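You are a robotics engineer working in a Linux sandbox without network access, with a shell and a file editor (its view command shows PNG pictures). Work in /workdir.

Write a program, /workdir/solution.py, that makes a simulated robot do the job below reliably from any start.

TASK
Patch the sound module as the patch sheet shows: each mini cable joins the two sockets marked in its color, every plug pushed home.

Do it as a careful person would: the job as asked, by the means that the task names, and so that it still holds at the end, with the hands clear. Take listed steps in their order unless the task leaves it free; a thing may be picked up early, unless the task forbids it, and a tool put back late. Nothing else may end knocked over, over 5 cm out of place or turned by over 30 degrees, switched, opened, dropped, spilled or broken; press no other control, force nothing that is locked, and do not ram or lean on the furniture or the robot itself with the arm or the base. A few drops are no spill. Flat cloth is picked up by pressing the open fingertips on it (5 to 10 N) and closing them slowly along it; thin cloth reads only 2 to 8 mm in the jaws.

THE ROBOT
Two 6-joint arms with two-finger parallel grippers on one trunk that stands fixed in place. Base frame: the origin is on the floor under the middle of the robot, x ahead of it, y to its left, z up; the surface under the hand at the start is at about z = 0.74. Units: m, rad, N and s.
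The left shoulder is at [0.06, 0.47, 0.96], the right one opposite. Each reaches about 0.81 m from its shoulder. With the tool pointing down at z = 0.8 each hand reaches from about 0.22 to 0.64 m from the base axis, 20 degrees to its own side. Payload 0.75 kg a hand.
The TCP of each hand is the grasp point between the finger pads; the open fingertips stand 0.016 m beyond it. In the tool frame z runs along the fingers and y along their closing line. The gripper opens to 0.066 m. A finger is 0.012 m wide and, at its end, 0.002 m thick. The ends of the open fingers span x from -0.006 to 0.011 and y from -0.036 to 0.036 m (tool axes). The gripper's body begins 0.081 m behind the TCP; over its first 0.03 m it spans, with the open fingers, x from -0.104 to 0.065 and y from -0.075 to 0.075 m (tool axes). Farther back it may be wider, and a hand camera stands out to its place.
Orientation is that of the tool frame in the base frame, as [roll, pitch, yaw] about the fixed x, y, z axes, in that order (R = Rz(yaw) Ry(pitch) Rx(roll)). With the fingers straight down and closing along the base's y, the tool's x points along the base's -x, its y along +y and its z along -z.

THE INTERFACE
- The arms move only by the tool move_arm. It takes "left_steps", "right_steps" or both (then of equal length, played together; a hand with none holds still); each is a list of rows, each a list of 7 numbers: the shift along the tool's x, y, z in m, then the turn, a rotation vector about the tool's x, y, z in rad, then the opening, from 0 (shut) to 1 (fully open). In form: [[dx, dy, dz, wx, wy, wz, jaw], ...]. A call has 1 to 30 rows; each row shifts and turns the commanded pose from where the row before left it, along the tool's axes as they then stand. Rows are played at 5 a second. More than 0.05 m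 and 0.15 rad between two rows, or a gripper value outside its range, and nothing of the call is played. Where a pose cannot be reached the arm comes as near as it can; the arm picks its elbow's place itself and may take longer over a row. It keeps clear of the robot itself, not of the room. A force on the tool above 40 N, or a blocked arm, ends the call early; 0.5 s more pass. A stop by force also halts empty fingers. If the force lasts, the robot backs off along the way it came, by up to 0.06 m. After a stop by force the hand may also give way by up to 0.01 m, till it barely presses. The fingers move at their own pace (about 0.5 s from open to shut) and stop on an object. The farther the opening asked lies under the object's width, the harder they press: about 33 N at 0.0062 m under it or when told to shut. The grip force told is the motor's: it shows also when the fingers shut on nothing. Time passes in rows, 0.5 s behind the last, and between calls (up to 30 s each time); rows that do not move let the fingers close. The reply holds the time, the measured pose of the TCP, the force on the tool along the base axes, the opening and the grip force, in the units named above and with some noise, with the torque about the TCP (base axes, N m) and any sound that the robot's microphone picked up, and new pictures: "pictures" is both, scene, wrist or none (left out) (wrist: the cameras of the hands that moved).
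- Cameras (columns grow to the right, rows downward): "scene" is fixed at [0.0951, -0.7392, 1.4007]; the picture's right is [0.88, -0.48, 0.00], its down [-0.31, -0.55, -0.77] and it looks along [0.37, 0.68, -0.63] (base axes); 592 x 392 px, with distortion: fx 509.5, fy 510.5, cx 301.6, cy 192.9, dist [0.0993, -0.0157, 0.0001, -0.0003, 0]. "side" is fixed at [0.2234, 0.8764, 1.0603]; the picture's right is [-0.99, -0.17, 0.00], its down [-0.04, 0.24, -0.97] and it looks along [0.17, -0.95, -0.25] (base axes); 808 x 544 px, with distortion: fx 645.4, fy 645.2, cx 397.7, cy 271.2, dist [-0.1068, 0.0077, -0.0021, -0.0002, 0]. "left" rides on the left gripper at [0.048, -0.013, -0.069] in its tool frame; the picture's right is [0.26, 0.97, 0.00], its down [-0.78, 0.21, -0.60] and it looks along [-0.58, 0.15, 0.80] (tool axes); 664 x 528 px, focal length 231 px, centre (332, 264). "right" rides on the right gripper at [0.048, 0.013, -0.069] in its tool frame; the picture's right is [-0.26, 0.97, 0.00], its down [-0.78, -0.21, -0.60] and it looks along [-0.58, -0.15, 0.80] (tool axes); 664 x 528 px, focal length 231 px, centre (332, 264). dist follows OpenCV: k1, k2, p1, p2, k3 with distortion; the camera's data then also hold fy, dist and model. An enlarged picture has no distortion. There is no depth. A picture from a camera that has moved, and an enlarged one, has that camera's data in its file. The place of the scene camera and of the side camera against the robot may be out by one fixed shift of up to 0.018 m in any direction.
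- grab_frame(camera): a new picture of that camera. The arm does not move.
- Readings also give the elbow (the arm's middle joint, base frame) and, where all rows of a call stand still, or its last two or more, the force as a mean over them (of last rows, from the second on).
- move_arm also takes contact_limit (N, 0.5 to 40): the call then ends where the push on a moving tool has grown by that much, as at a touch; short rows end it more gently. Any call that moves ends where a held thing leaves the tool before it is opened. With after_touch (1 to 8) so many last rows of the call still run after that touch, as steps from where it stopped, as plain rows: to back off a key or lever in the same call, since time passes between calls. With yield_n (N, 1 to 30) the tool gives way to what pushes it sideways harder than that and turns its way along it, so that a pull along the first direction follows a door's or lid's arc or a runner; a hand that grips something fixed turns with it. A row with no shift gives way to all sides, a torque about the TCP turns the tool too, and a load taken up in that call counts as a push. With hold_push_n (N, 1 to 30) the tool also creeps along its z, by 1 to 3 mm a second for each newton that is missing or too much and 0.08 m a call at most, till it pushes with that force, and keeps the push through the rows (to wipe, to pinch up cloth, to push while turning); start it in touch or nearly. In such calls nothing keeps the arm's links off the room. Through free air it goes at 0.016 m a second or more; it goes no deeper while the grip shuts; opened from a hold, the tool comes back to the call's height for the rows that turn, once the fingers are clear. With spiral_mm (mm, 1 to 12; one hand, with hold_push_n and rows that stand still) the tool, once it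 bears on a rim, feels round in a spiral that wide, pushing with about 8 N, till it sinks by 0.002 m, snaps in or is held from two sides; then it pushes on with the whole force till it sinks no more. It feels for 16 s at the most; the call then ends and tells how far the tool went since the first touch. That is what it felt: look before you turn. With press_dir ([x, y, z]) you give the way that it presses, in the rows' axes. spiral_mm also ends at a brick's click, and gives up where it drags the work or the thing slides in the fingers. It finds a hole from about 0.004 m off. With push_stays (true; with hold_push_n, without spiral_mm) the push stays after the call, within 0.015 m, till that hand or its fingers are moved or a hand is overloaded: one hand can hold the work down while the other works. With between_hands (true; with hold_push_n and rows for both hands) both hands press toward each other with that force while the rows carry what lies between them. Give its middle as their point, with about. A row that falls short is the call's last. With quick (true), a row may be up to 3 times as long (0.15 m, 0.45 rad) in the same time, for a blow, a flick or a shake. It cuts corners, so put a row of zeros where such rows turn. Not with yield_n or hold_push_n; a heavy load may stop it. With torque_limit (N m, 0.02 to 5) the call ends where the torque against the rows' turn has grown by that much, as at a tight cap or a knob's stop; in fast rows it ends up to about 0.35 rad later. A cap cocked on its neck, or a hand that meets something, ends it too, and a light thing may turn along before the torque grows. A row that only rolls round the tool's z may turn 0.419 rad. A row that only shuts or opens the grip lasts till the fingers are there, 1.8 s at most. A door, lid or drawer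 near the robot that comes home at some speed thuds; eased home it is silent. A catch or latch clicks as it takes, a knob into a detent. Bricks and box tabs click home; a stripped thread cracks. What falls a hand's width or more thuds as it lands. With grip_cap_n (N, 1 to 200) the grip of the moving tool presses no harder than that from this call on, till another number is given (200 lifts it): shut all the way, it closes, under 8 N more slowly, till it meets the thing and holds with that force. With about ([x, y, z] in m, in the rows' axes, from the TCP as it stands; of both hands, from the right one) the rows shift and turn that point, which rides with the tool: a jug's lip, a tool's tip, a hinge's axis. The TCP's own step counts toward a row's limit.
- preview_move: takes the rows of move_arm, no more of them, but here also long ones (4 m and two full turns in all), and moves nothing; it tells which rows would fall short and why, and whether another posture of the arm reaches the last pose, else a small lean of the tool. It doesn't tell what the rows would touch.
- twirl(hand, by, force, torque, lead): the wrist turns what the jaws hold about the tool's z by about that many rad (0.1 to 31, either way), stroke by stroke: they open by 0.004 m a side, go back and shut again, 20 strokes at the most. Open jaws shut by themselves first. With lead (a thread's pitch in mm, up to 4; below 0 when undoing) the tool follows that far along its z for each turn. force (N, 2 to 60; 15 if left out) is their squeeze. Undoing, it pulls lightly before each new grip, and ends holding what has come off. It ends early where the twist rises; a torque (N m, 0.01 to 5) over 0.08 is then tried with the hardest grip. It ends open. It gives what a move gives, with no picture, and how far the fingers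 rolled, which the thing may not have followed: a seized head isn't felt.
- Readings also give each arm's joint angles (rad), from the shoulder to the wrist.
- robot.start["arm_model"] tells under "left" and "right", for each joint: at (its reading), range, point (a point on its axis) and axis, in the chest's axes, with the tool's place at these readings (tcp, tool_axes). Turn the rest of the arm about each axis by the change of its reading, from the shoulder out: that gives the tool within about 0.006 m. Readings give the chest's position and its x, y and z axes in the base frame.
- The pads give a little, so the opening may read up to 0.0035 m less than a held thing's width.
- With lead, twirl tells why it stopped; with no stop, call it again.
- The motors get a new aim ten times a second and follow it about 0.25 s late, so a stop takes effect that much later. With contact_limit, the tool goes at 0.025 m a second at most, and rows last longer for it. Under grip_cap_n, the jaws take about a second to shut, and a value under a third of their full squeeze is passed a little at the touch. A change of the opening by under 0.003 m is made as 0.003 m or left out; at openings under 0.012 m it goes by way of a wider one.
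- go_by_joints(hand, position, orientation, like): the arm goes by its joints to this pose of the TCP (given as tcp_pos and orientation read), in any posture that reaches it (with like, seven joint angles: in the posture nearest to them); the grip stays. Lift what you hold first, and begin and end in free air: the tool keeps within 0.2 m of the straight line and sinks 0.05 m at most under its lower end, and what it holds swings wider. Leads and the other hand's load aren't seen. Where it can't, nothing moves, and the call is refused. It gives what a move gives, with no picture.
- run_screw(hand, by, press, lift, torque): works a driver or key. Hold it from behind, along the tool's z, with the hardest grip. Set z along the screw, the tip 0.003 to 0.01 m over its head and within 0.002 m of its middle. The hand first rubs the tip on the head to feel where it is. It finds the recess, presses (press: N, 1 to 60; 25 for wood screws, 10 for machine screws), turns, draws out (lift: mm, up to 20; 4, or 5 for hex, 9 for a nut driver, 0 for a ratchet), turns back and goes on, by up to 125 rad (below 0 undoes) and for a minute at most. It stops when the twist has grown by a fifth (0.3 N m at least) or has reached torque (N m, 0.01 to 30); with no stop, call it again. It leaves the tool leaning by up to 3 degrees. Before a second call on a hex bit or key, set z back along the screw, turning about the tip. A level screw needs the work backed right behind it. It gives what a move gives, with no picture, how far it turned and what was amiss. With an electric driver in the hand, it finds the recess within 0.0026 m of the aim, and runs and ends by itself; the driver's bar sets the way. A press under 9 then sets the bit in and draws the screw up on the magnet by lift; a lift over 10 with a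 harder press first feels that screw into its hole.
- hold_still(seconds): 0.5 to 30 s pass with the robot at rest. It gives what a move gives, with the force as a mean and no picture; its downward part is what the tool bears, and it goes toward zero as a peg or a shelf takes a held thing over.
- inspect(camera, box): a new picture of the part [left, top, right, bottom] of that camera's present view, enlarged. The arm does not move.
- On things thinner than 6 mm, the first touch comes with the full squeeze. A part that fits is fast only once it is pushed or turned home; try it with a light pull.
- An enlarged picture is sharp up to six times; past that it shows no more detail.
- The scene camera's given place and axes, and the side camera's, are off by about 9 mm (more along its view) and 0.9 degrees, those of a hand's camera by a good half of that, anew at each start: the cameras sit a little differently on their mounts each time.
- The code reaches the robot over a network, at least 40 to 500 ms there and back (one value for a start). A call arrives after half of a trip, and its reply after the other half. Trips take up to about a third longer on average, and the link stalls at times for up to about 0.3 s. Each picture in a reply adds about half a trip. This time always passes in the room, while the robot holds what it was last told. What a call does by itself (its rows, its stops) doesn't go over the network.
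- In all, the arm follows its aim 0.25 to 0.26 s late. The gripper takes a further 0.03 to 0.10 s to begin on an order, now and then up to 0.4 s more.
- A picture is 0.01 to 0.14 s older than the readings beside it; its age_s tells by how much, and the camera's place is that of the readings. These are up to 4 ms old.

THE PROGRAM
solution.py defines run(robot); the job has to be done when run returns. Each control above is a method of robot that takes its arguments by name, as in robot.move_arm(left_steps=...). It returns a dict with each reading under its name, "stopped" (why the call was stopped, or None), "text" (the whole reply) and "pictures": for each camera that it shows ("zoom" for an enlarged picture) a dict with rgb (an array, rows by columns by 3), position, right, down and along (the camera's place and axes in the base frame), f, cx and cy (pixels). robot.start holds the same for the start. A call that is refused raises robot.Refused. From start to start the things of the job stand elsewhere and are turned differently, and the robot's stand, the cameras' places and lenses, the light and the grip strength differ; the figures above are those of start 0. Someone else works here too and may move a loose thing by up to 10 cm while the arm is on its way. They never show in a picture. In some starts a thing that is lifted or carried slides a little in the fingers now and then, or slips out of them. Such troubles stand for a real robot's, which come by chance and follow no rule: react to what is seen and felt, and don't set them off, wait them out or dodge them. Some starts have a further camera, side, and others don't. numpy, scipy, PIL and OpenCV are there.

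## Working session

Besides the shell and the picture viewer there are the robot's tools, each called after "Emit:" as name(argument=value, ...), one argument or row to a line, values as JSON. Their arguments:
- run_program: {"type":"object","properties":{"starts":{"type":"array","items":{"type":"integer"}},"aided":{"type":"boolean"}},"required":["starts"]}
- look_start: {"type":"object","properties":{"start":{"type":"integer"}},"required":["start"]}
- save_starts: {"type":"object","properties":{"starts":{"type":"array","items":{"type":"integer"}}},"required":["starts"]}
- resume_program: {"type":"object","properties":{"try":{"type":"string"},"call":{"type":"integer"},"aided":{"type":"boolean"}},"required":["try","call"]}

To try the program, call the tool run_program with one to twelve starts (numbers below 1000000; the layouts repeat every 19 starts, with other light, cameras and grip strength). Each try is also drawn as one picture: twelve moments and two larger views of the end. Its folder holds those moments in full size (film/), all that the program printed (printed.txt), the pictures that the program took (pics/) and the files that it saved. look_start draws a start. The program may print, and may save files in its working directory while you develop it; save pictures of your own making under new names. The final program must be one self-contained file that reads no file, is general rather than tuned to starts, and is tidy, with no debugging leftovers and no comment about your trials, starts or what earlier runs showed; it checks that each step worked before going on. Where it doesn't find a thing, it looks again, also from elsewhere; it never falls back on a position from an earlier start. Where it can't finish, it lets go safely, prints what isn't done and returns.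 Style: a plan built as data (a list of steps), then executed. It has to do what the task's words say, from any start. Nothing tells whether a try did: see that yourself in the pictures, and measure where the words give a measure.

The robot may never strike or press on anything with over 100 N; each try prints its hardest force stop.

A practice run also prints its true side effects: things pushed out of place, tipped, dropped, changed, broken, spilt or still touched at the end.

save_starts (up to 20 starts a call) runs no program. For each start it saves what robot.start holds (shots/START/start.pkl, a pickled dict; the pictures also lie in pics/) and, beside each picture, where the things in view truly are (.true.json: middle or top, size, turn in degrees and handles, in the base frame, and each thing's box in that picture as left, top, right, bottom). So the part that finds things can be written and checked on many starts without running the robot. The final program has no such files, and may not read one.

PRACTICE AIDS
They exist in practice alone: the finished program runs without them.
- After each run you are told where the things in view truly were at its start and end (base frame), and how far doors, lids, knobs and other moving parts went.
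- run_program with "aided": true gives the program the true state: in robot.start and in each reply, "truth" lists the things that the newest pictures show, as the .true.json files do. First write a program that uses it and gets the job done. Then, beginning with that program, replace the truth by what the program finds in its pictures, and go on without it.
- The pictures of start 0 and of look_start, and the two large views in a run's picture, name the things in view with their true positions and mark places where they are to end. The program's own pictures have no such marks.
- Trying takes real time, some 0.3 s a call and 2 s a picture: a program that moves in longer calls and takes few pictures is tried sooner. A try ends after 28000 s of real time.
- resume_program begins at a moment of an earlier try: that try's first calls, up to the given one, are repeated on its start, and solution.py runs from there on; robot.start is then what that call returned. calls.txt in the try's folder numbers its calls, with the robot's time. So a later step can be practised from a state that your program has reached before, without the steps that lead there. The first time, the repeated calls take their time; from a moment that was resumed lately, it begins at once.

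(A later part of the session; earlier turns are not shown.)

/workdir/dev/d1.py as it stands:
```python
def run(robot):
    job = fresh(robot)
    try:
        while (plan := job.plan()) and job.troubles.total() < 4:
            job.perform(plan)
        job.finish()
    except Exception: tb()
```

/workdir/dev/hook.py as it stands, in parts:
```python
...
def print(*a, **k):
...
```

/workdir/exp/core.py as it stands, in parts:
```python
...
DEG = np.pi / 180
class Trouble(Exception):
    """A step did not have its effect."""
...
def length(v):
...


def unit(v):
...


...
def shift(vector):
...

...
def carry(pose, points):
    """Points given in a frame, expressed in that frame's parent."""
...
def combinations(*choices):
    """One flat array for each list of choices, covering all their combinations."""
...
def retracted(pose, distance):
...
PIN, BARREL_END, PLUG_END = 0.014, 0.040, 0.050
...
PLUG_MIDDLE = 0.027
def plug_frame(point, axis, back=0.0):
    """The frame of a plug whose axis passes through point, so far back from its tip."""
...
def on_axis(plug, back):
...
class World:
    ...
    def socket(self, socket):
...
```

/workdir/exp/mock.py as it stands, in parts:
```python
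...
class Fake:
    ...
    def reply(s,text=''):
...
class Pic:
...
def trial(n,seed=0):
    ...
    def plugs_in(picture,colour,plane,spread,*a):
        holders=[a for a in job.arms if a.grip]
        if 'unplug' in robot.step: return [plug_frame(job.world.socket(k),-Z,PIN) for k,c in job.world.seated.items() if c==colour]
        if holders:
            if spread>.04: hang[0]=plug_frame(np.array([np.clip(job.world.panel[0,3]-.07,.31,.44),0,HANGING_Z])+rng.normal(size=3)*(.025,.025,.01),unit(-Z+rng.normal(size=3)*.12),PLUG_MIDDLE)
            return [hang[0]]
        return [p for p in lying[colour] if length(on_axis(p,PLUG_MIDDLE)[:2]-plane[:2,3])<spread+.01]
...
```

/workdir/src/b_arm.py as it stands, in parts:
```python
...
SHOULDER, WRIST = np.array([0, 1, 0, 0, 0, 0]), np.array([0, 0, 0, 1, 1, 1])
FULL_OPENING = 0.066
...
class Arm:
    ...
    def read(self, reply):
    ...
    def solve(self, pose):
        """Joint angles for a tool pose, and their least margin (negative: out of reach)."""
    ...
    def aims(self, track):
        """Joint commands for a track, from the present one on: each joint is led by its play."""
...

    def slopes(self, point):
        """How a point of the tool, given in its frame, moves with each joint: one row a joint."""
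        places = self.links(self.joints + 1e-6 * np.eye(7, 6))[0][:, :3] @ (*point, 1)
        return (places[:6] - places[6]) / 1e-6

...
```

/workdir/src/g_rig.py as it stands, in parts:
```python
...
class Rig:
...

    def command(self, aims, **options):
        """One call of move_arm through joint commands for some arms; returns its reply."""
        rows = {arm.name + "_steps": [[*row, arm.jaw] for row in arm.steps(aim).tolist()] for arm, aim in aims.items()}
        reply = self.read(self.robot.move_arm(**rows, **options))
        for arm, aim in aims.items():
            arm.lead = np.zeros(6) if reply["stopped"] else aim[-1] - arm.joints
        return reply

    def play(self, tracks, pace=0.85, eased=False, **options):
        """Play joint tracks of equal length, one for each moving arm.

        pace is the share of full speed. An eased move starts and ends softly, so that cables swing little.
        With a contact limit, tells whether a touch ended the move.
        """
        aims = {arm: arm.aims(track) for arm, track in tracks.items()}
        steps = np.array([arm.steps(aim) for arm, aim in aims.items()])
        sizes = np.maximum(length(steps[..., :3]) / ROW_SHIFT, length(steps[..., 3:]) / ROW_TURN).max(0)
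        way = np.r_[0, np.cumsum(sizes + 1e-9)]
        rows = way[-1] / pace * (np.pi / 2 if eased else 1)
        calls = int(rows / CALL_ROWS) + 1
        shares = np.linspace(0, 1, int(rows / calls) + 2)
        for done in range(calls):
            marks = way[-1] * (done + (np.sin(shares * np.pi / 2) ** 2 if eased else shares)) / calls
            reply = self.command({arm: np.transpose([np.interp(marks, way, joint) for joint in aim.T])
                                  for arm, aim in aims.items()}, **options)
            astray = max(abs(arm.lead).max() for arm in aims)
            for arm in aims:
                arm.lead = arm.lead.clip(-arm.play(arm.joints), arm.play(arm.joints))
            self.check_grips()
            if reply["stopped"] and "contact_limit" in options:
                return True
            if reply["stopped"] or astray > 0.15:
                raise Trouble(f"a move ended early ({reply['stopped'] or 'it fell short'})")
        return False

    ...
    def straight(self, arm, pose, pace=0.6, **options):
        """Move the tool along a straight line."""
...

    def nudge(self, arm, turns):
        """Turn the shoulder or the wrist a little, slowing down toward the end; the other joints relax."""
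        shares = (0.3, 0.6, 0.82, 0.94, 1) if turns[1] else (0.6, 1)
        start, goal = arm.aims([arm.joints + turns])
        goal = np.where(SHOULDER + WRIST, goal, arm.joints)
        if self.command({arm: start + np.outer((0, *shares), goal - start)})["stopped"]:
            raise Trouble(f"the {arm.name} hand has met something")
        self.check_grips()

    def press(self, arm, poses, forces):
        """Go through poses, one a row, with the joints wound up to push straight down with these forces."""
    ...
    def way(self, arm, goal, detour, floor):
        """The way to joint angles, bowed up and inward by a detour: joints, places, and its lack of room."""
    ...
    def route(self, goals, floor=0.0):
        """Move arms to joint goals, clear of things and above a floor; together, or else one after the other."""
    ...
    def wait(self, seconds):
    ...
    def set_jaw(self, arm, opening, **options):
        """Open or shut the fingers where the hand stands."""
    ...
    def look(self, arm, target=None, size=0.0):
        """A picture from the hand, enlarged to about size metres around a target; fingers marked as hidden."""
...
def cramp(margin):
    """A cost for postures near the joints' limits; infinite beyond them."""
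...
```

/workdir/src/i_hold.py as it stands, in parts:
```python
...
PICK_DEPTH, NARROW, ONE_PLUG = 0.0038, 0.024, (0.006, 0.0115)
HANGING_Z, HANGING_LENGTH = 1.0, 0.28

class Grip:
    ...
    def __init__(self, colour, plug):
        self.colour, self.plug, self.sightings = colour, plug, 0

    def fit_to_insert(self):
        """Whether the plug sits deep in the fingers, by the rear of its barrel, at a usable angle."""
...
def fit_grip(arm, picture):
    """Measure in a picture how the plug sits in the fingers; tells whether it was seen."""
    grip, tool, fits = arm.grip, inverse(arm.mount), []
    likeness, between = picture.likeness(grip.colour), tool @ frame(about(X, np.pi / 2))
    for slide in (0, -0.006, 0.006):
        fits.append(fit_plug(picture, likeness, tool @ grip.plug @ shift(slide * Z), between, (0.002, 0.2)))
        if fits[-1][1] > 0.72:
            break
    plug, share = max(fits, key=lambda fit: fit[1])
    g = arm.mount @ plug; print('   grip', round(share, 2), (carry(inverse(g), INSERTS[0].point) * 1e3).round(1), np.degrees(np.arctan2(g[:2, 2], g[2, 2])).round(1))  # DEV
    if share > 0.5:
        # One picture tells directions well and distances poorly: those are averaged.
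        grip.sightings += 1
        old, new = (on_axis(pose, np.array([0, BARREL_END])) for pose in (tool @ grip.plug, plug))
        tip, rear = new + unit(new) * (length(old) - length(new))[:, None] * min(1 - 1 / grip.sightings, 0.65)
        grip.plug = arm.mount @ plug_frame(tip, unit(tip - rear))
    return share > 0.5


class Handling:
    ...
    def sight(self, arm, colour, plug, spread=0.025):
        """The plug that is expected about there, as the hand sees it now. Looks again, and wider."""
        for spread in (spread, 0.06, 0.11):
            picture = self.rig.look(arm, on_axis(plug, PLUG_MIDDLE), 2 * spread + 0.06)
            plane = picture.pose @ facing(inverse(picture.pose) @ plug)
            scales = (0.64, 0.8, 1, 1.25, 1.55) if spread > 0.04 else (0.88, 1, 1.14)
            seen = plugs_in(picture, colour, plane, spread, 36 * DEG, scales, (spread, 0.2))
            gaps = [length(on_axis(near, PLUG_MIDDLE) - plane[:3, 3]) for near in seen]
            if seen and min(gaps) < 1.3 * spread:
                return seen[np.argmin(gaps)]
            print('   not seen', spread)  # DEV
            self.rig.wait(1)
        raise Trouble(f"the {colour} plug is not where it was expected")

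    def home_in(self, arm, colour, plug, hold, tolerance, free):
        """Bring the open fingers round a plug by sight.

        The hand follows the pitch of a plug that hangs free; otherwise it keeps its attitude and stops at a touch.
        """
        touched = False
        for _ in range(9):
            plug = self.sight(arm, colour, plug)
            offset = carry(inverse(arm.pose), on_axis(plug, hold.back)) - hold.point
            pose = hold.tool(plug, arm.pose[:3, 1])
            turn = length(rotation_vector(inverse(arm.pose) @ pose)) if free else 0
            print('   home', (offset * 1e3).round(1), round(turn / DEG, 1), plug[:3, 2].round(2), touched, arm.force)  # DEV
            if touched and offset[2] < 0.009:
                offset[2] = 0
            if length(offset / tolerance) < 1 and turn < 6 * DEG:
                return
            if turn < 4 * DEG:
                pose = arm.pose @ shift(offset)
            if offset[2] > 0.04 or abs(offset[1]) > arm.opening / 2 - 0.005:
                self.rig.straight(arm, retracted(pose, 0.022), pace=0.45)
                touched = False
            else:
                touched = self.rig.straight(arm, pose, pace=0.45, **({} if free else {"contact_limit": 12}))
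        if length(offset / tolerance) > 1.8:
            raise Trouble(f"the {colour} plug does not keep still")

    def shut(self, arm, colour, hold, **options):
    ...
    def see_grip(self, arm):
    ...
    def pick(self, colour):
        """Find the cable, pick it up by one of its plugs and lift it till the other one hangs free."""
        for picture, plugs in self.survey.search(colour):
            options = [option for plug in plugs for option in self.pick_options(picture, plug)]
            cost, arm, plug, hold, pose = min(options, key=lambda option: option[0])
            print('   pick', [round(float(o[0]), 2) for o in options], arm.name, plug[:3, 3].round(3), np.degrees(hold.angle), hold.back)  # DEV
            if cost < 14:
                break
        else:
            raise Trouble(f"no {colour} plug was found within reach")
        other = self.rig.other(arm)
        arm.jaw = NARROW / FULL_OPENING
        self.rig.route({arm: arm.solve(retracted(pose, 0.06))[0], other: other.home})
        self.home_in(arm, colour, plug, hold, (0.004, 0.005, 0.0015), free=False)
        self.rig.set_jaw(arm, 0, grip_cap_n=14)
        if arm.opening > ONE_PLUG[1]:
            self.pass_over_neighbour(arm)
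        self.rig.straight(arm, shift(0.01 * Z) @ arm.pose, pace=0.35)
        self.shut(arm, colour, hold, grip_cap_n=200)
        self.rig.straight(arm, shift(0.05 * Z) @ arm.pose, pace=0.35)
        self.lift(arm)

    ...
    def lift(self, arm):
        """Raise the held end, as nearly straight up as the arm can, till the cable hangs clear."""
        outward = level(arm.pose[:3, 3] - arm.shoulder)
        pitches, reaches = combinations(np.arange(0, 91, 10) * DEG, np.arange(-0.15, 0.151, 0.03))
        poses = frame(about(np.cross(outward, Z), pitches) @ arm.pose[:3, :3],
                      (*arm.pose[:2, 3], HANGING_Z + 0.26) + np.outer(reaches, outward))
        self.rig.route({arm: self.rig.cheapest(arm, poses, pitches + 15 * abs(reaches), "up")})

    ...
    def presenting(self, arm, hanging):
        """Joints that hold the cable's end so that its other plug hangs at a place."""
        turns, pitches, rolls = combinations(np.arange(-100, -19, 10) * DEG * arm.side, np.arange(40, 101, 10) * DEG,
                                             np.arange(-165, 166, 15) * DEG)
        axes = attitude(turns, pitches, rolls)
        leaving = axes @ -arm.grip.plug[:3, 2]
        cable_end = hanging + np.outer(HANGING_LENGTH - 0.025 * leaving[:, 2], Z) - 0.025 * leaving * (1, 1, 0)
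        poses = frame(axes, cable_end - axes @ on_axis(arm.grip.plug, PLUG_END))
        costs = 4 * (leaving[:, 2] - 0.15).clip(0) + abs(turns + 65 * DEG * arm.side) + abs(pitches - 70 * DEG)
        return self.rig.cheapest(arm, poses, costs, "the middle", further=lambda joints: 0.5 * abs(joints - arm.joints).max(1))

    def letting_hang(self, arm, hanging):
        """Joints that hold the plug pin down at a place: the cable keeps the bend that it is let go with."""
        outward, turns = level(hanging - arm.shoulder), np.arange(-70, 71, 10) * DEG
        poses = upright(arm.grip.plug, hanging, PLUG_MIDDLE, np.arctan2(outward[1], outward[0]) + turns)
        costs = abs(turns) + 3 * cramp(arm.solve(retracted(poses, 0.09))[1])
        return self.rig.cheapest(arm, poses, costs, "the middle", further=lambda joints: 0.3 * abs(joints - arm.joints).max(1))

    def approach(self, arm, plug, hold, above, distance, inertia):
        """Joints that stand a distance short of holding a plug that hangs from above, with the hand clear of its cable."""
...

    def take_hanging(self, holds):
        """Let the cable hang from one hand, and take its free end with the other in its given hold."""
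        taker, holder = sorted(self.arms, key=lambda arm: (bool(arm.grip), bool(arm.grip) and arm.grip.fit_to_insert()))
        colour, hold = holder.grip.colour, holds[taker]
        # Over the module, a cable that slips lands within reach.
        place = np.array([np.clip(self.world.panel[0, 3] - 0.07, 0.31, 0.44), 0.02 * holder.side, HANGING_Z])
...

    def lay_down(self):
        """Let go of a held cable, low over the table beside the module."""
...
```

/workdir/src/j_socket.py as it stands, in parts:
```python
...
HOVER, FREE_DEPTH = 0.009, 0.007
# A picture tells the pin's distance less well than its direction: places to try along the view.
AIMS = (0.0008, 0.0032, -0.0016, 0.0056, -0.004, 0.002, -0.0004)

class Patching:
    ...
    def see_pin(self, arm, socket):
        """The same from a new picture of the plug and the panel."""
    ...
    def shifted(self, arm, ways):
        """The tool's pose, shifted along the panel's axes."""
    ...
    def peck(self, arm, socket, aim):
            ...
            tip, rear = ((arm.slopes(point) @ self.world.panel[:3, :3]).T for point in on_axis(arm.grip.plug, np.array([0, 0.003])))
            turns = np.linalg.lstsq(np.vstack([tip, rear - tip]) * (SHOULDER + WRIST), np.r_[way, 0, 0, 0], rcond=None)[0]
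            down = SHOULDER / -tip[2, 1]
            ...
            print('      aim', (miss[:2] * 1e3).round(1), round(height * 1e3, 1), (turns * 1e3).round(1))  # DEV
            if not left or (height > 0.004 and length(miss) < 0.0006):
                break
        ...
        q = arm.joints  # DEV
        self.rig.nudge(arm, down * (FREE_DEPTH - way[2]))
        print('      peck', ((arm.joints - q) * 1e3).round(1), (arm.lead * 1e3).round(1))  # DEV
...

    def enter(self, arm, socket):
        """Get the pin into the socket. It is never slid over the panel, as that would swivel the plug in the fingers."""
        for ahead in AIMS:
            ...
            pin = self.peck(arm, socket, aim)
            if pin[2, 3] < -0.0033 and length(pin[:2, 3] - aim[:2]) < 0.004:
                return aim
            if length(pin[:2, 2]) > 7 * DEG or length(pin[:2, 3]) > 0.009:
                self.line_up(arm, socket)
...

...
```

```bash
cd /workdir && rm -rf src_024 && cp -r src src_024 && python3 - <<'EOF'
def edit(p, *pairs):
    s=open(p).read()
    for a,b in pairs:
        assert s.count(a)==1,(p,a,s.count(a))
        s=s.replace(a,b)
    open(p,'w').write(s)

edit('src/b_arm.py',('''    def slopes(self, point):''','''    def follow(self, before, aims):
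        """Tell from where a free move has ended how far each joint's command now leads it."""
        errors, play, joints = np.linspace(-0.05, 0.05, 101)[:, None], self.play(self.joints), before
        for aim in aims:
            joints = np.clip(joints, aim + errors - play, aim + errors + play)
        best = ((abs(joints - self.joints) - 0.002).clip(0) + 0.3 * abs(errors)).argmin(0)
        self.lead = aims[-1] + errors[best, 0] - self.joints

    def slopes(self, point):'''))

edit('src/g_rig.py',
('''    def command(self, aims, **options):
        """One call of move_arm through joint commands for some arms; returns its reply."""
''','''    def command(self, aims, free=False, **options):
        """One call of move_arm through joint commands for some arms; returns its reply. Free moves touch nothing."""
        before = {arm: arm.joints for arm in aims}
'''),
('''            arm.lead = np.zeros(6) if reply["stopped"] else aim[-1] - arm.joints
        return reply
''','''            arm.lead = np.zeros(6) if reply["stopped"] else aim[-1] - arm.joints
            if free and not reply["stopped"]:
                arm.follow(before[arm], aim)
        return reply
'''),
('''                                  for arm, aim in aims.items()}, **options)
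''','''                                  for arm, aim in aims.items()}, free=True, **options)
'''),
('''            astray = max(abs(arm.lead).max() for arm in aims)
''','''            astray = max(abs(arm.lead).max() for arm in aims)
'''),
('astray > 0.15','astray > 0.1'),
('''    def nudge(self, arm, turns):''','''    def nudge(self, arm, turns, free=True):'''),
('''goal - start)})["stopped"]:''','''goal - start)}, free)["stopped"]:'''))

edit('src/i_hold.py',
('''HANGING_Z, HANGING_LENGTH = 1.0, 0.28''','''CABLE, HANGING_Z = 0.3, 1.0'''),
('''self.colour, self.plug, self.sightings = colour, plug, 0''','''self.colour, self.plug, self.sightings = colour, plug, []

    def note(self, plug):
        """Take in one more sighting of the plug: the median of the last few counts."""
        self.sightings.append(on_axis(plug, np.array([0, BARREL_END])))
        tip, rear = np.median(self.sightings[-5:], 0)
        self.plug = plug_frame(tip, unit(tip - rear))'''),
('''        # One picture tells directions well and distances poorly: those are averaged.
        grip.sightings += 1
        old, new = (on_axis(pose, np.array([0, BARREL_END])) for pose in (tool @ grip.plug, plug))
        tip, rear = new + unit(new) * (length(old) - length(new))[:, None] * min(1 - 1 / grip.sightings, 0.65)
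        grip.plug = arm.mount @ plug_frame(tip, unit(tip - rear))
''','''        grip.note(arm.mount @ plug)
'''),
('''            scales = (0.64, 0.8, 1, 1.25, 1.55) if spread > 0.04 else (0.88, 1, 1.14)
            seen = plugs_in(picture, colour, plane, spread, 36 * DEG, scales, (spread, 0.2))
''','''            swing, scales = (72 * DEG, (0.64, 0.8, 1, 1.25, 1.55)) if spread > 0.04 else (36 * DEG, (0.88, 1, 1.14))
            seen = plugs_in(picture, colour, plane, spread, swing, scales, (spread, 0.2))
'''),
('''            if length(offset / tolerance) < 1 and turn < 6 * DEG:
                return
            if turn < 4 * DEG:
                pose = arm.pose @ shift(offset)
            if offset[2] > 0.04 or abs(offset[1]) > arm.opening / 2 - 0.005:
''','''            if length(offset / tolerance) < 1 and turn < 7 * DEG:
                return
            if turn < 5 * DEG:
                pose = arm.pose @ shift(offset)
            if touched or offset[2] > 0.04 or abs(offset[1]) > arm.opening / 2 - 0.005:
'''),
('(0.004, 0.005, 0.0015), free=False','(0.0055, 0.007, 0.0015), free=False'),
('''        turns, pitches, rolls = combinations(np.arange(-100, -19, 10) * DEG * arm.side, np.arange(40, 101, 10) * DEG,''',
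 '''        turns, pitches, rolls = combinations(np.arange(-100, -19, 10) * DEG * arm.side, np.arange(40, 111, 10) * DEG,'''),
('''        cable_end = hanging + np.outer(HANGING_LENGTH - 0.025 * leaving[:, 2], Z) - 0.025 * leaving * (1, 1, 0)
''','''        cable_end = hanging + (CABLE + 0.01) * Z - 0.025 * leaving
'''),
('''        costs = 4 * (leaving[:, 2] - 0.15).clip(0) + abs(turns + 65 * DEG * arm.side) + abs(pitches - 70 * DEG)
''','''        costs = 1.5 * leaving[:, 2] + 4 * leaving[:, 2].clip(0) + abs(turns + 65 * DEG * arm.side) + 0.5 * abs(pitches - 70 * DEG)
'''),
('''        """Joints that hold the plug pin down at a place: the cable keeps the bend that it is let go with."""''','''        """Joints that hold the plug pin down at a place."""'''),
('''        costs = abs(turns) + 3 * cramp(arm.solve(retracted(poses, 0.09))[1])
''','''        costs = abs(turns) + 3 * cramp(arm.solve(shift(-0.06 * Z) @ np.array([poses, retracted(poses, 0.07)]))[1].min(0))
'''))
s=open('src/i_hold.py').read()
i,j=s.index('    def take_hanging('),s.index('    def lay_down(')
s=s[:i]+'''    def let_hang(self, taker, holder, place):
        """Bring the taker's end down and let it hang. A cable keeps its bends, so it is first drawn straight."""
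        self.see_grip(taker)
        self.rig.straight(holder, shift(0.04 * Z) @ retracted(holder.pose, 0.03))
        self.rig.route({holder: self.presenting(holder, place), taker: self.letting_hang(taker, place + 0.035 * Z)})
        top, bottom = (carry(arm.pose, on_axis(arm.grip.plug, PLUG_END)) for arm in (holder, taker))
        taker.grip = None
        # The light grip lets the plug slide before the cable is strained.
        self.rig.straight(taker, shift(top - (CABLE + 0.012) * Z - bottom) @ taker.pose, grip_cap_n=2, contact_limit=15)
        print('   stretched', (top - bottom).round(3), round(taker.opening, 4), taker.force, holder.force); self.rig.look(taker)  # DEV
        self.rig.set_jaw(taker, FULL_OPENING, grip_cap_n=200)
        self.rig.straight(taker, retracted(taker.pose, 0.07))
        return plug_frame(top - CABLE * Z, -Z, PLUG_END)

    def take_hanging(self, holds):
        """Let the cable hang from one hand, and take its free end with the other in its given hold."""
        taker, holder = sorted(self.arms, key=lambda arm: (bool(arm.grip), bool(arm.grip) and arm.grip.fit_to_insert()))
        colour, hold = holder.grip.colour, holds[taker]
        # Over the module, a cable that slips lands within reach.
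        place = np.array([np.clip(self.world.panel[0, 3] - 0.07, 0.31, 0.44), 0.02 * holder.side, HANGING_Z])
        plug, above = plug_frame(place, -Z, PLUG_MIDDLE), place + CABLE * Z
        if taker.grip:
            plug = self.let_hang(taker, holder, place)
        else:
            self.see_grip(holder)
            taker.jaw = 1.0
            self.rig.route({holder: self.presenting(holder, place), taker: self.approach(taker, plug, hold, above, 0.13, 0)},
                           floor=HANGING_Z + 0.22)
            self.rig.wait(1.5)
            try:
                plug = self.sight(taker, colour, plug, 0.07)
            except Trouble:
                # A curled cable hangs less far down.
                plug = shift(0.1 * Z) @ plug
                self.rig.route({taker: self.approach(taker, plug, hold, above, 0.13, 0.4)})
                plug = self.sight(taker, colour, plug, 0.07)
        self.rig.route({taker: self.approach(taker, plug, hold, above, 0.075, 0.4)})
        self.home_in(taker, colour, plug, hold, (0.003, 0.007, 0.0035), free=True)
        self.shut(taker, colour, hold)
        if not (self.see_grip(taker) and taker.grip.fit_to_insert()):
            raise Trouble(f"the {colour} plug sits badly in the {taker.name} hand")

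'''+s[j:]
s=s.replace("HANGING_Z + 0.26) + np.outer","HANGING_Z + 0.27) + np.outer")
open('src/i_hold.py','w').write(s)

edit('src/j_socket.py',
('AIMS = (0.0008, 0.0032, -0.0016, 0.0056, -0.004, 0.002, -0.0004)','AIMS = (-0.0005, -0.0005, -0.0018, 0.0008, -0.003, 0.002, -0.0005)'),
('''np.vstack([tip, rear - tip]) * (SHOULDER + WRIST)''','''np.vstack([tip * (SHOULDER + WRIST), (rear - tip) * WRIST])'''),
('''self.rig.nudge(arm, down * (FREE_DEPTH - way[2]))''','''self.rig.nudge(arm, down * (FREE_DEPTH - way[2]), free=False)'''),
('length(miss) < 0.0006','length(miss) < 0.0008'),
('''            if pin[2, 3] < -0.0033 and length(pin[:2, 3] - aim[:2]) < 0.004:
                return aim
''','''            if pin[2, 3] > -0.003 and length(pin[:2, 3] - aim[:2]) < 0.003:
                # On the rim or in the mouth: ease it toward the middle and down.
                self.rig.press(arm, self.shifted(arm, aim - pin[:3, 3] - np.outer((0.002, 0.004, 0.006), Z)), (2, 3, 4))
                print('      eased')  # DEV
                pin = self.see_pin(arm, socket)
            if pin[2, 3] < -0.003 and length(pin[:2, 3] - aim[:2]) < 0.004:
                return aim
'''),
('''"""Get the pin into the socket. It is never slid over the panel, as that would swivel the plug in the fingers."""''','''"""Get the pin into the socket. It is not slid far over the panel, as that would swivel the plug in the fingers."""'''))
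EOF
python3 - <<'EOF'
s=open('/workdir/exp/mock.py').read()
s=s.replace("if spread>.04: hang[0]","if spread>.04 or 0 not in hang or length(on_axis(hang[0],PLUG_MIDDLE)-plane[:3,3])>.03: hang[0]")
s=s.replace("np.array([np.clip(job.world.panel[0,3]-.07,.31,.44),0,HANGING_Z])+rng.normal(size=3)*(.025,.025,.01)","plane[:3,3]+rng.normal(size=3)*(.025,.025,.01)*(1 if spread>.04 else .3)")
open('/workdir/exp/mock.py','w').write(s)
EOF
python3 build.py dev/d1.py && python3 exp/mock.py 0 -v | cut -c1-200 | sed -n 10,36p; time python3 exp/mock.py | cut -c1-320 | grep -v '{}$'
```

```text
take_hanging green 
   approach -10 20 0.033 [ 1.29  0.09  1.6  -0.78  0.91  0.65] [0.394 0.02  0.973] [ 0. -0. -1.]
   approach -10 20 0.052 [ 1.29  0.23  1.51 -0.9   0.9   0.67] [0.384 0.027 0.986] [ 0.1  -0.07 -0.99]
   home [ 0. -0. 75.] 0.0 [ 0.1  -0.07 -0.99] False [0 0 0]
   home [ 0. -0. 22.] 0.0 [ 0.1  -0.07 -0.99] False [0 0 0]
   home [-0. -0. -0.] 0.0 [ 0.1  -0.07 -0.99] False [0 0 0]
   shut 0.0095 [0 0 0]
take_hanging green 
   stretched [0.    0.016 0.271] 0.0095 [0 0 0] [0 0 0]
   approach 40 20 0.039 [-1.17  0.12  1.65  0.74  0.73 -1.47] [ 0.395 -0.004  0.979] [ 0. -0. -1.]
   home [ 8.1 -6.9 72.5] 3.5 [-0.04  0.06 -1.  ] False [0 0 0]
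   home [ 0.  0. 22.] 3.5 [-0.04  0.06 -1.  ] False [0 0 0]
   home [-0. -0. -0.] 3.5 [-0.04  0.06 -1.  ] False [0 0 0]
   shut 0.0095 [0 0 0]
plug_in green r(1, 2)48
   panel [-0. -0. -0.] 0 0
   pin [-0.  -0.  29.9] [-0. -0.] 0 0 [0 0 0]
   pin [0.2 0.3 9.3] [0. 0.] 0 0 [0 0 0]
    try [-0.5 -0.1  0. ]
      aim [0.7 1.7] 9.3 [  0.   17.1  -0.  -18.8  -7.    9.6]
   pin [ 1.   2.3 10.7] [0.5 0.2] 0 0 [0 0 0]
      aim [ 0. -0.] 10.7 [ 0.  17.  -0.   0.   0.2  0.1]
      peck [ 0.  28.3 -0.  -0.   0.  -0. ] [-0.  23.4  0.  -4.  -5.   4. ]
   pin [-1.7 -1.8 -7.1] [-0.4 -1.2] 0 0 [0 0 0]
   push 30 None True [0 0 0]
   pin [ -0.5  -0.1 -14.1] [-0.4 -1.2] 0 0 [0 0 0]
plug_in green l(1, 1)48
     {'-tether': (-0.346, 'plug_in red r(2, 4)48', ('right', ['play', 'route', 'hover'], 2, 19, [1.06, 0.29, 1.64, -0.77, 0.55, 1.46]))}
     {'deck': (0.005, 'plug_in orange l(0, 2)48', ('left', ['play', 'straight', 'plug_in'], 4, 6, [-1.45, 0.77, 1.36, 1.16, 0.97, -1.75])), '-tether': (-0.326, 'plug_in yellow l(1, 0)48', ('right', ['play', 'route', 'hover'], 0, 18, [0.91, -0.02, 1.44, 1.64, 0.48, 1.32])), 'plugs': (-0.003, 'plug_in blue l(0, 4)48', ('
     {'-tether': (-0.335, 'plug_in red r(2, 4)48', ('right', ['play', 'route', 'hover'], 3, 24, [1.23, 0.29, 1.74, -1.25, 0.65, 1.94]))}
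     {'-tether': (-0.334, 'plug_in red r(2, 4)48', ('right', ['play', 'route', 'hover'], 0, 19, [0.98, 0.43, 1.41, -0.67, 0.59, 1.35]))}
     {'-tether': (-0.326, 'plug_in green r(1, 2)48', ('right', ['play', 'route', 'hover'], 0, 19, [0.88, 0.07, 1.23, 0.92, 0.43, 2.01]))}
     {'-tether': (-0.322, 'plug_in green r(1, 2)52', ('right', ['play', 'route', 'hover'], 1, 19, [0.75, 0.23, 1.26, 2.07, 0.52, 0.89]))}
     {'-tether': (-0.329, 'plug_in yellow l(1, 0)48', ('right', ['play', 'route', 'hover'], 2, 19, [0.78, 0.19, 1.3, 2.06, 0.51, 0.86]))}
     {'module': (0.0, 'plug_in green r(1, 2)52', ('right', ['play', 'straight', 'plug_in'], 0, 6, [0.95, 1.13, 0.79, -0.63, 0.34, 0.7])), '-tether': (-0.34, 'plug_in blue r(2, 5)48', ('right', ['play', 'route', 'hover'], 1, 17, [1.0, 0.43, 1.48, -0.73, 0.57, 1.42]))}
     {'module': (-0.0, 'plug_in blue l(0, 4)48', ('left', ['play', 'straight', 'plug_in'], 0, 6, [-1.28, 1.13, 0.76, 0.83, 0.69, -1.42])), '-tether': (-0.329, 'plug_in orange l(0, 2)48', ('right', ['play', 'route', 'hover'], 0, 20, [1.18, 0.23, 1.69, -0.81, 0.56, 1.52])), 'plugs': (0.0, 'plug_in blue l(0, 4)48', ('left
     {'arms': (0.001, 'plug_in purple r(1, 4)48', ('right', ['play', 'route', 'hover'], 4, 21, [1.25, 0.46, 1.59, -1.01, 0.69, 1.51])), 'deck': (-0.002, 'plug_in orange l(0, 2)48', ('left', ['play', 'straight', 'plug_in'], 2, 6, [-1.44, 0.61, 1.7, 0.82, 1.35, -2.53])), '-tether': (-0.331, 'plug_in orange l(0, 2)48', ('
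     {'-tether': (-0.329, 'plug_in orange l(0, 2)48', ('right', ['play', 'route', 'hover'], 0, 20, [1.07, 0.3, 1.49, -0.28, 0.73, 1.02]))}
     {'-tether': (-0.326, 'plug_in red r(2, 4)48', ('right', ['play', 'route', 'hover'], 4, 21, [1.16, 0.27, 1.68, -0.66, 0.6, 1.3]))}
     {'module': (-0.0, 'plug_in blue l(0, 4)52', ('left', ['play', 'straight', 'plug_in'], 0, 6, [-1.07, 1.15, 0.75, 0.48, 0.35, -0.4])), '-tether': (-0.342, 'plug_in orange l(0, 2)48', ('right', ['play', 'route', 'hover'], 2, 19, [1.09, 0.38, 1.63, -1.29, 0.63, 1.99])), 'plugs': (-0.002, 'plug_in blue l(0, 4)52', ('le
     {'-tether': (-0.346, 'plug_in blue l(0, 4)48', ('right', ['play', 'route', 'hover'], 1, 20, [1.06, 0.41, 1.48, -0.74, 0.58, 1.43]))}
     {'-tether': (-0.33, 'plug_in purple r(1, 4)48', ('right', ['play', 'route', 'hover'], 0, 20, [0.78, 0.23, 1.03, 0.98, 0.55, 1.97]))}
     {'-tether': (-0.323, 'plug_in orange l(0, 2)48', ('right', ['play', 'route', 'hover'], 0, 20, [1.29, 0.22, 1.8, -1.27, 0.62, 2.0]))}
     {'-tether': (-0.326, 'plug_in blue l(0, 4)48', ('right', ['play', 'route', 'hover'], 1, 21, [1.17, 0.43, 1.64, -1.57, 0.75, 2.26]))}
     {'-tether': (-0.328, 'plug_in blue l(0, 4)48', ('right', ['play', 'route', 'hover'], 2, 21, [1.17, 0.34, 1.58, -0.97, 0.61, 1.65]))}
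     {'-tether': (-0.339, 'plug_in blue l(0, 4)48', ('right', ['play', 'route', 'hover'], 0, 20, [1.06, 0.35, 1.56, -0.78, 0.57, 1.48]))}
{'find_module': 2, 'read_sheet': 2, 'find_cables': 4, 'pick': 107, 'take_hanging': 248, 'plug_in': 241, 'finish': 3}
real	1m0.930s
user	1m0.755s
sys	0m0.317s
```

```bash
cd /workdir; wc -l src/*.py; ls runs | tail -20
```

```text
   95 src/a_geometry.py
  119 src/b_arm.py
   82 src/c_picture.py
  173 src/d_board.py
  136 src/e_plug.py
   59 src/f_world.py
  190 src/g_rig.py
  120 src/h_survey.py
  289 src/i_hold.py
  207 src/j_socket.py
   83 src/k_job.py
    7 src/l_run.py
 1560 total
017_start0
018_start0
019_start0
020_start0
020_start1
020_start2
021_start0
021_start1
021_start2
022_start0
022_start1
022_start9
023_start0
023_start1
023_start2
023_start3
024_start0
024_start1
024_start2
024_start3
```

```bash
cd /workdir; cat src/a_geometry.py src/b_arm.py
```

```text
import collections
import contextlib
import functools
import itertools

import cv2
import numpy as np
from scipy.spatial.transform import Rotation

HANDS = ("left", "right")
OTHER = {"left": "right", "right": "left"}
SIDE = {"left": 1, "right": -1}
X, Y, Z = np.eye(3)
DEG = np.pi / 180


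class Trouble(Exception):
    """A step did not have its effect."""


# ------------------------------------------------------------------ geometry

def length(v):
    return np.linalg.norm(v, axis=-1)


def unit(v):
    return v / np.maximum(length(v), 1e-12)[..., None]


def frame(rotation=np.eye(3), position=(0, 0, 0)):
    """A 4 x 4 pose, or a stack of them."""
    stack = np.broadcast_shapes(np.shape(rotation)[:-2], np.shape(position)[:-1])
    pose = np.zeros(stack + (4, 4))
    pose[..., :3, :3], pose[..., :3, 3], pose[..., 3, 3] = rotation, position, 1
    return pose


def shift(vector):
    return frame(position=vector)


def inverse(pose):
    return np.linalg.inv(pose)


def carry(pose, points):
    """Points given in a frame, expressed in that frame's parent."""
    return np.asarray(points) @ pose[:3, :3].T + pose[:3, 3]


def rotation(vector):
    vector = np.asarray(vector, float)
    matrices = Rotation.from_rotvec(vector.reshape(-1, 3)).as_matrix()
    return matrices.reshape(vector.shape + (3,))


def about(axis, angle):
    return rotation(np.multiply.outer(angle, axis))


def rotation_vector(pose):
    return Rotation.from_matrix(pose[..., :3, :3]).as_rotvec()


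def aligning(a, b):
    """The smallest rotation that takes direction a to direction b."""
    normal = np.cross(a, b) + 1e-9 * X
    return rotation(unit(normal) * np.arctan2(length(normal), np.dot(a, b)))


def blend(a, b, parts):
    """Poses at the given parts of the straight way from pose a to pose b."""
    turn = np.multiply.outer(parts, rotation_vector(inverse(a) @ b))
    way = np.multiply.outer(parts, b[:3, 3] - a[:3, 3])
    return frame(a[:3, :3] @ rotation(turn), a[:3, 3] + way)


def attitude(heading, pitch, roll=0.0):
    """Tool axes: fingers raised from straight down by pitch, toward heading."""
    return about(Z, heading) @ about(Y, np.pi - pitch) @ about(Z, roll)


def combinations(*choices):
    """One flat array for each list of choices, covering all their combinations."""
    return [grid.ravel() for grid in np.meshgrid(*choices, indexing="ij")]


def retracted(pose, distance):
    return pose @ shift(-distance * Z)


def level(direction):
    return unit(direction * (1, 1, 0))


# ---------------------------------------------------------------------- arms

UPPER_ARM, FOREARM, HAND = np.hypot(0.3, 0.06), 0.3, 0.2
ELBOW_OFFSET = np.arctan2(0.06, 0.3)
# Working ranges: the elbow and the wrist stay bent, away from their singularities.
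JOINT_LOW = np.array([-2.6, -1.5, ELBOW_OFFSET + 0.3, -2.95, 0.25, -2.95])
JOINT_HIGH = np.array([2.6, 1.17, 2.9, 2.95, 2.1, 2.95])
# How far friction lets each joint rest behind its command, and how that grows with each metre of reach.
JOINT_PLAY = np.array([0.003, 0.010, 0.009, 0.004, 0.005, 0.004])
LOAD_PLAY = np.array([0, 0.027, 0, 0, 0, 0])
JOINT_STIFFNESS = np.array([160, 215, 440, 52, 110, 50])
SHOULDER, WRIST = np.array([0, 1, 0, 0, 0, 0]), np.array([0, 0, 0, 1, 1, 1])
FULL_OPENING = 0.066
FINGER_END, FINGER_MIDDLE = 0.016, 0.0045
BODY_SPHERES = 10


def hand_spheres(side, opening):
    """Spheres (x, y, z, radius) that cover a hand, in its tool frame: first its body, then its fingers."""
    spheres = [(0, 0, -0.14, 0.04), (0, 0, -0.19, 0.036),
               (0.054, -0.014 * side, -0.078, 0.016), (0.036, -0.013 * side, -0.092, 0.012),
               (-0.087, 0, -0.116, 0.026), (-0.05, 0, -0.118, 0.022)]
    spheres += [(0, y, -0.103, 0.027) for y in (-0.052, -0.018, 0.018, 0.052)]
    for z, radius in ((0.012, 0.004), (0.002, 0.007), (-0.012, 0.011), (-0.032, 0.017), (-0.058, 0.023)):
        aside = opening / 2 + 0.7 * radius - 0.002
        spheres += [(FINGER_MIDDLE, sign * aside, z, radius) for sign in (-1, 1)]
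    return np.array(spheres)


class Arm:
    """One arm's kinematics and its latest readings."""

    def __init__(self, name, start):
        self.name, self.side = name, SIDE[name]
        self.shoulder = np.array(start["chest position"]) + (0.06, 0.47 * self.side, 0)
        self.lead = np.zeros(6)
        self.jaw = 1.0
        self.grip = None
        self.read(start)
        self.lens = Picture(start["pictures"][name])
        self.mount = inverse(self.pose) @ self.lens.pose
        self.home = self.solve(frame(attitude(-0.5 * self.side, 25 * DEG), (0.3, 0.24 * self.side, 1.1)))[0]

    def read(self, reply):
        turn = Rotation.from_euler("xyz", reply[self.name + "_orientation"])
        self.pose = frame(turn.as_matrix(), reply[self.name + "_tcp_pos"])
        self.joints = self.solve(self.pose)[0]
        self.opening = reply[self.name + "_opening"]
        self.force = np.array(reply[self.name + "_wrist_force"])  # DEV

    def links(self, joints):
        """The tool's pose and the elbow's place for joint angles."""
        q = np.moveaxis(joints, -1, 0)
        waist = about(Z, q[0])
        upper, fore = waist @ about(Y, q[1] + ELBOW_OFFSET), waist @ about(Y, q[1] + q[2])
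        tool = fore @ about(Z, q[3]) @ about(Y, q[4]) @ about(Z, q[5])
        elbow = self.shoulder + UPPER_ARM * upper[..., 2]
        return frame(tool, elbow + FOREARM * fore[..., 2] + HAND * tool[..., 2]), elbow

    def solve(self, pose):
        """Joint angles for a tool pose, and their least margin (negative: out of reach)."""
        wrist = pose[..., :3, 3] - HAND * pose[..., :3, 2] - self.shoulder
        cosine = (length(wrist) ** 2 - UPPER_ARM ** 2 - FOREARM ** 2) / (2 * UPPER_ARM * FOREARM)
        bend = np.arccos(np.clip(cosine, -1, 1))
        waist = np.arctan2(wrist[..., 1], wrist[..., 0])
        lean = (np.arctan2(length(wrist[..., :2]), wrist[..., 2])
                - np.arctan2(FOREARM * np.sin(bend), UPPER_ARM + FOREARM * np.cos(bend)))
        w = about(Y, -lean - bend) @ about(Z, -waist) @ pose[..., :3, :3]
        joints = np.stack([waist, lean - ELBOW_OFFSET, bend + ELBOW_OFFSET,
                           np.arctan2(w[..., 1, 2], w[..., 0, 2]),
                           np.arccos(np.clip(w[..., 2, 2], -1, 1)),
                           np.arctan2(w[..., 2, 1], -w[..., 2, 0])], -1)
        return joints, np.minimum(joints - JOINT_LOW, JOINT_HIGH - joints).min(-1)

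    def spheres(self, joints, opening=None):
        """Centres and radii of spheres that cover the hand and the arm."""
        pose, elbow = self.links(joints)
        hand = hand_spheres(self.side, self.opening if opening is None else opening)
        centres = hand[:, :3] @ np.swapaxes(pose[..., :3, :3], -1, -2) + pose[..., None, :3, 3]
        wrist = pose[..., :3, 3] - HAND * pose[..., :3, 2]
        arm = [wrist + (elbow - wrist) * part for part in (0.2, 0.4, 0.6, 0.8, 1)]
        return np.concatenate([centres, np.stack(arm, -2)], -2), np.r_[hand[:, 3], [0.04] * len(arm)]

    def play(self, joints):
        reach = UPPER_ARM * np.sin(joints[1] + ELBOW_OFFSET) + FOREARM * np.sin(joints[1] + joints[2])
        return JOINT_PLAY + LOAD_PLAY * reach

    def aims(self, track):
        """Joint commands for a track, from the present one on: each joint is led by its play."""
        aims, lead = [self.joints + self.lead], self.lead
        for before, joints in zip([self.joints, *track], track):
            lead = np.clip(lead + 10 * (joints - before), -self.play(joints), self.play(joints))
            aims.append(joints + lead)
        return np.array(aims)

    def follow(self, before, aims):
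        """Tell from where a free move has ended how far each joint's command now leads it."""
        errors, play, joints = np.linspace(-0.05, 0.05, 101)[:, None], self.play(self.joints), before
        for aim in aims:
            joints = np.clip(joints, aim + errors - play, aim + errors + play)
        best = ((abs(joints - self.joints) - 0.002).clip(0) + 0.3 * abs(errors)).argmin(0)
        self.lead = aims[-1] + errors[best, 0] - self.joints

    def slopes(self, point):
        """How a point of the tool, given in its frame, moves with each joint: one row a joint."""
        places = self.links(self.joints + 1e-6 * np.eye(7, 6))[0][:, :3] @ (*point, 1)
        return (places[:6] - places[6]) / 1e-6

    def give(self, force):
        """How far the joints give way when the tool exerts a force."""
        return self.slopes((0, 0, 0)) @ force / JOINT_STIFFNESS

    def steps(self, track):
        """Shifts and turns, in the tool's axes, from each pose of a joint track to the next."""
        poses = self.links(track)[0]
        steps = inverse(poses[:-1]) @ poses[1:]
        return np.c_[steps[:, :3, 3], rotation_vector(steps)]
```

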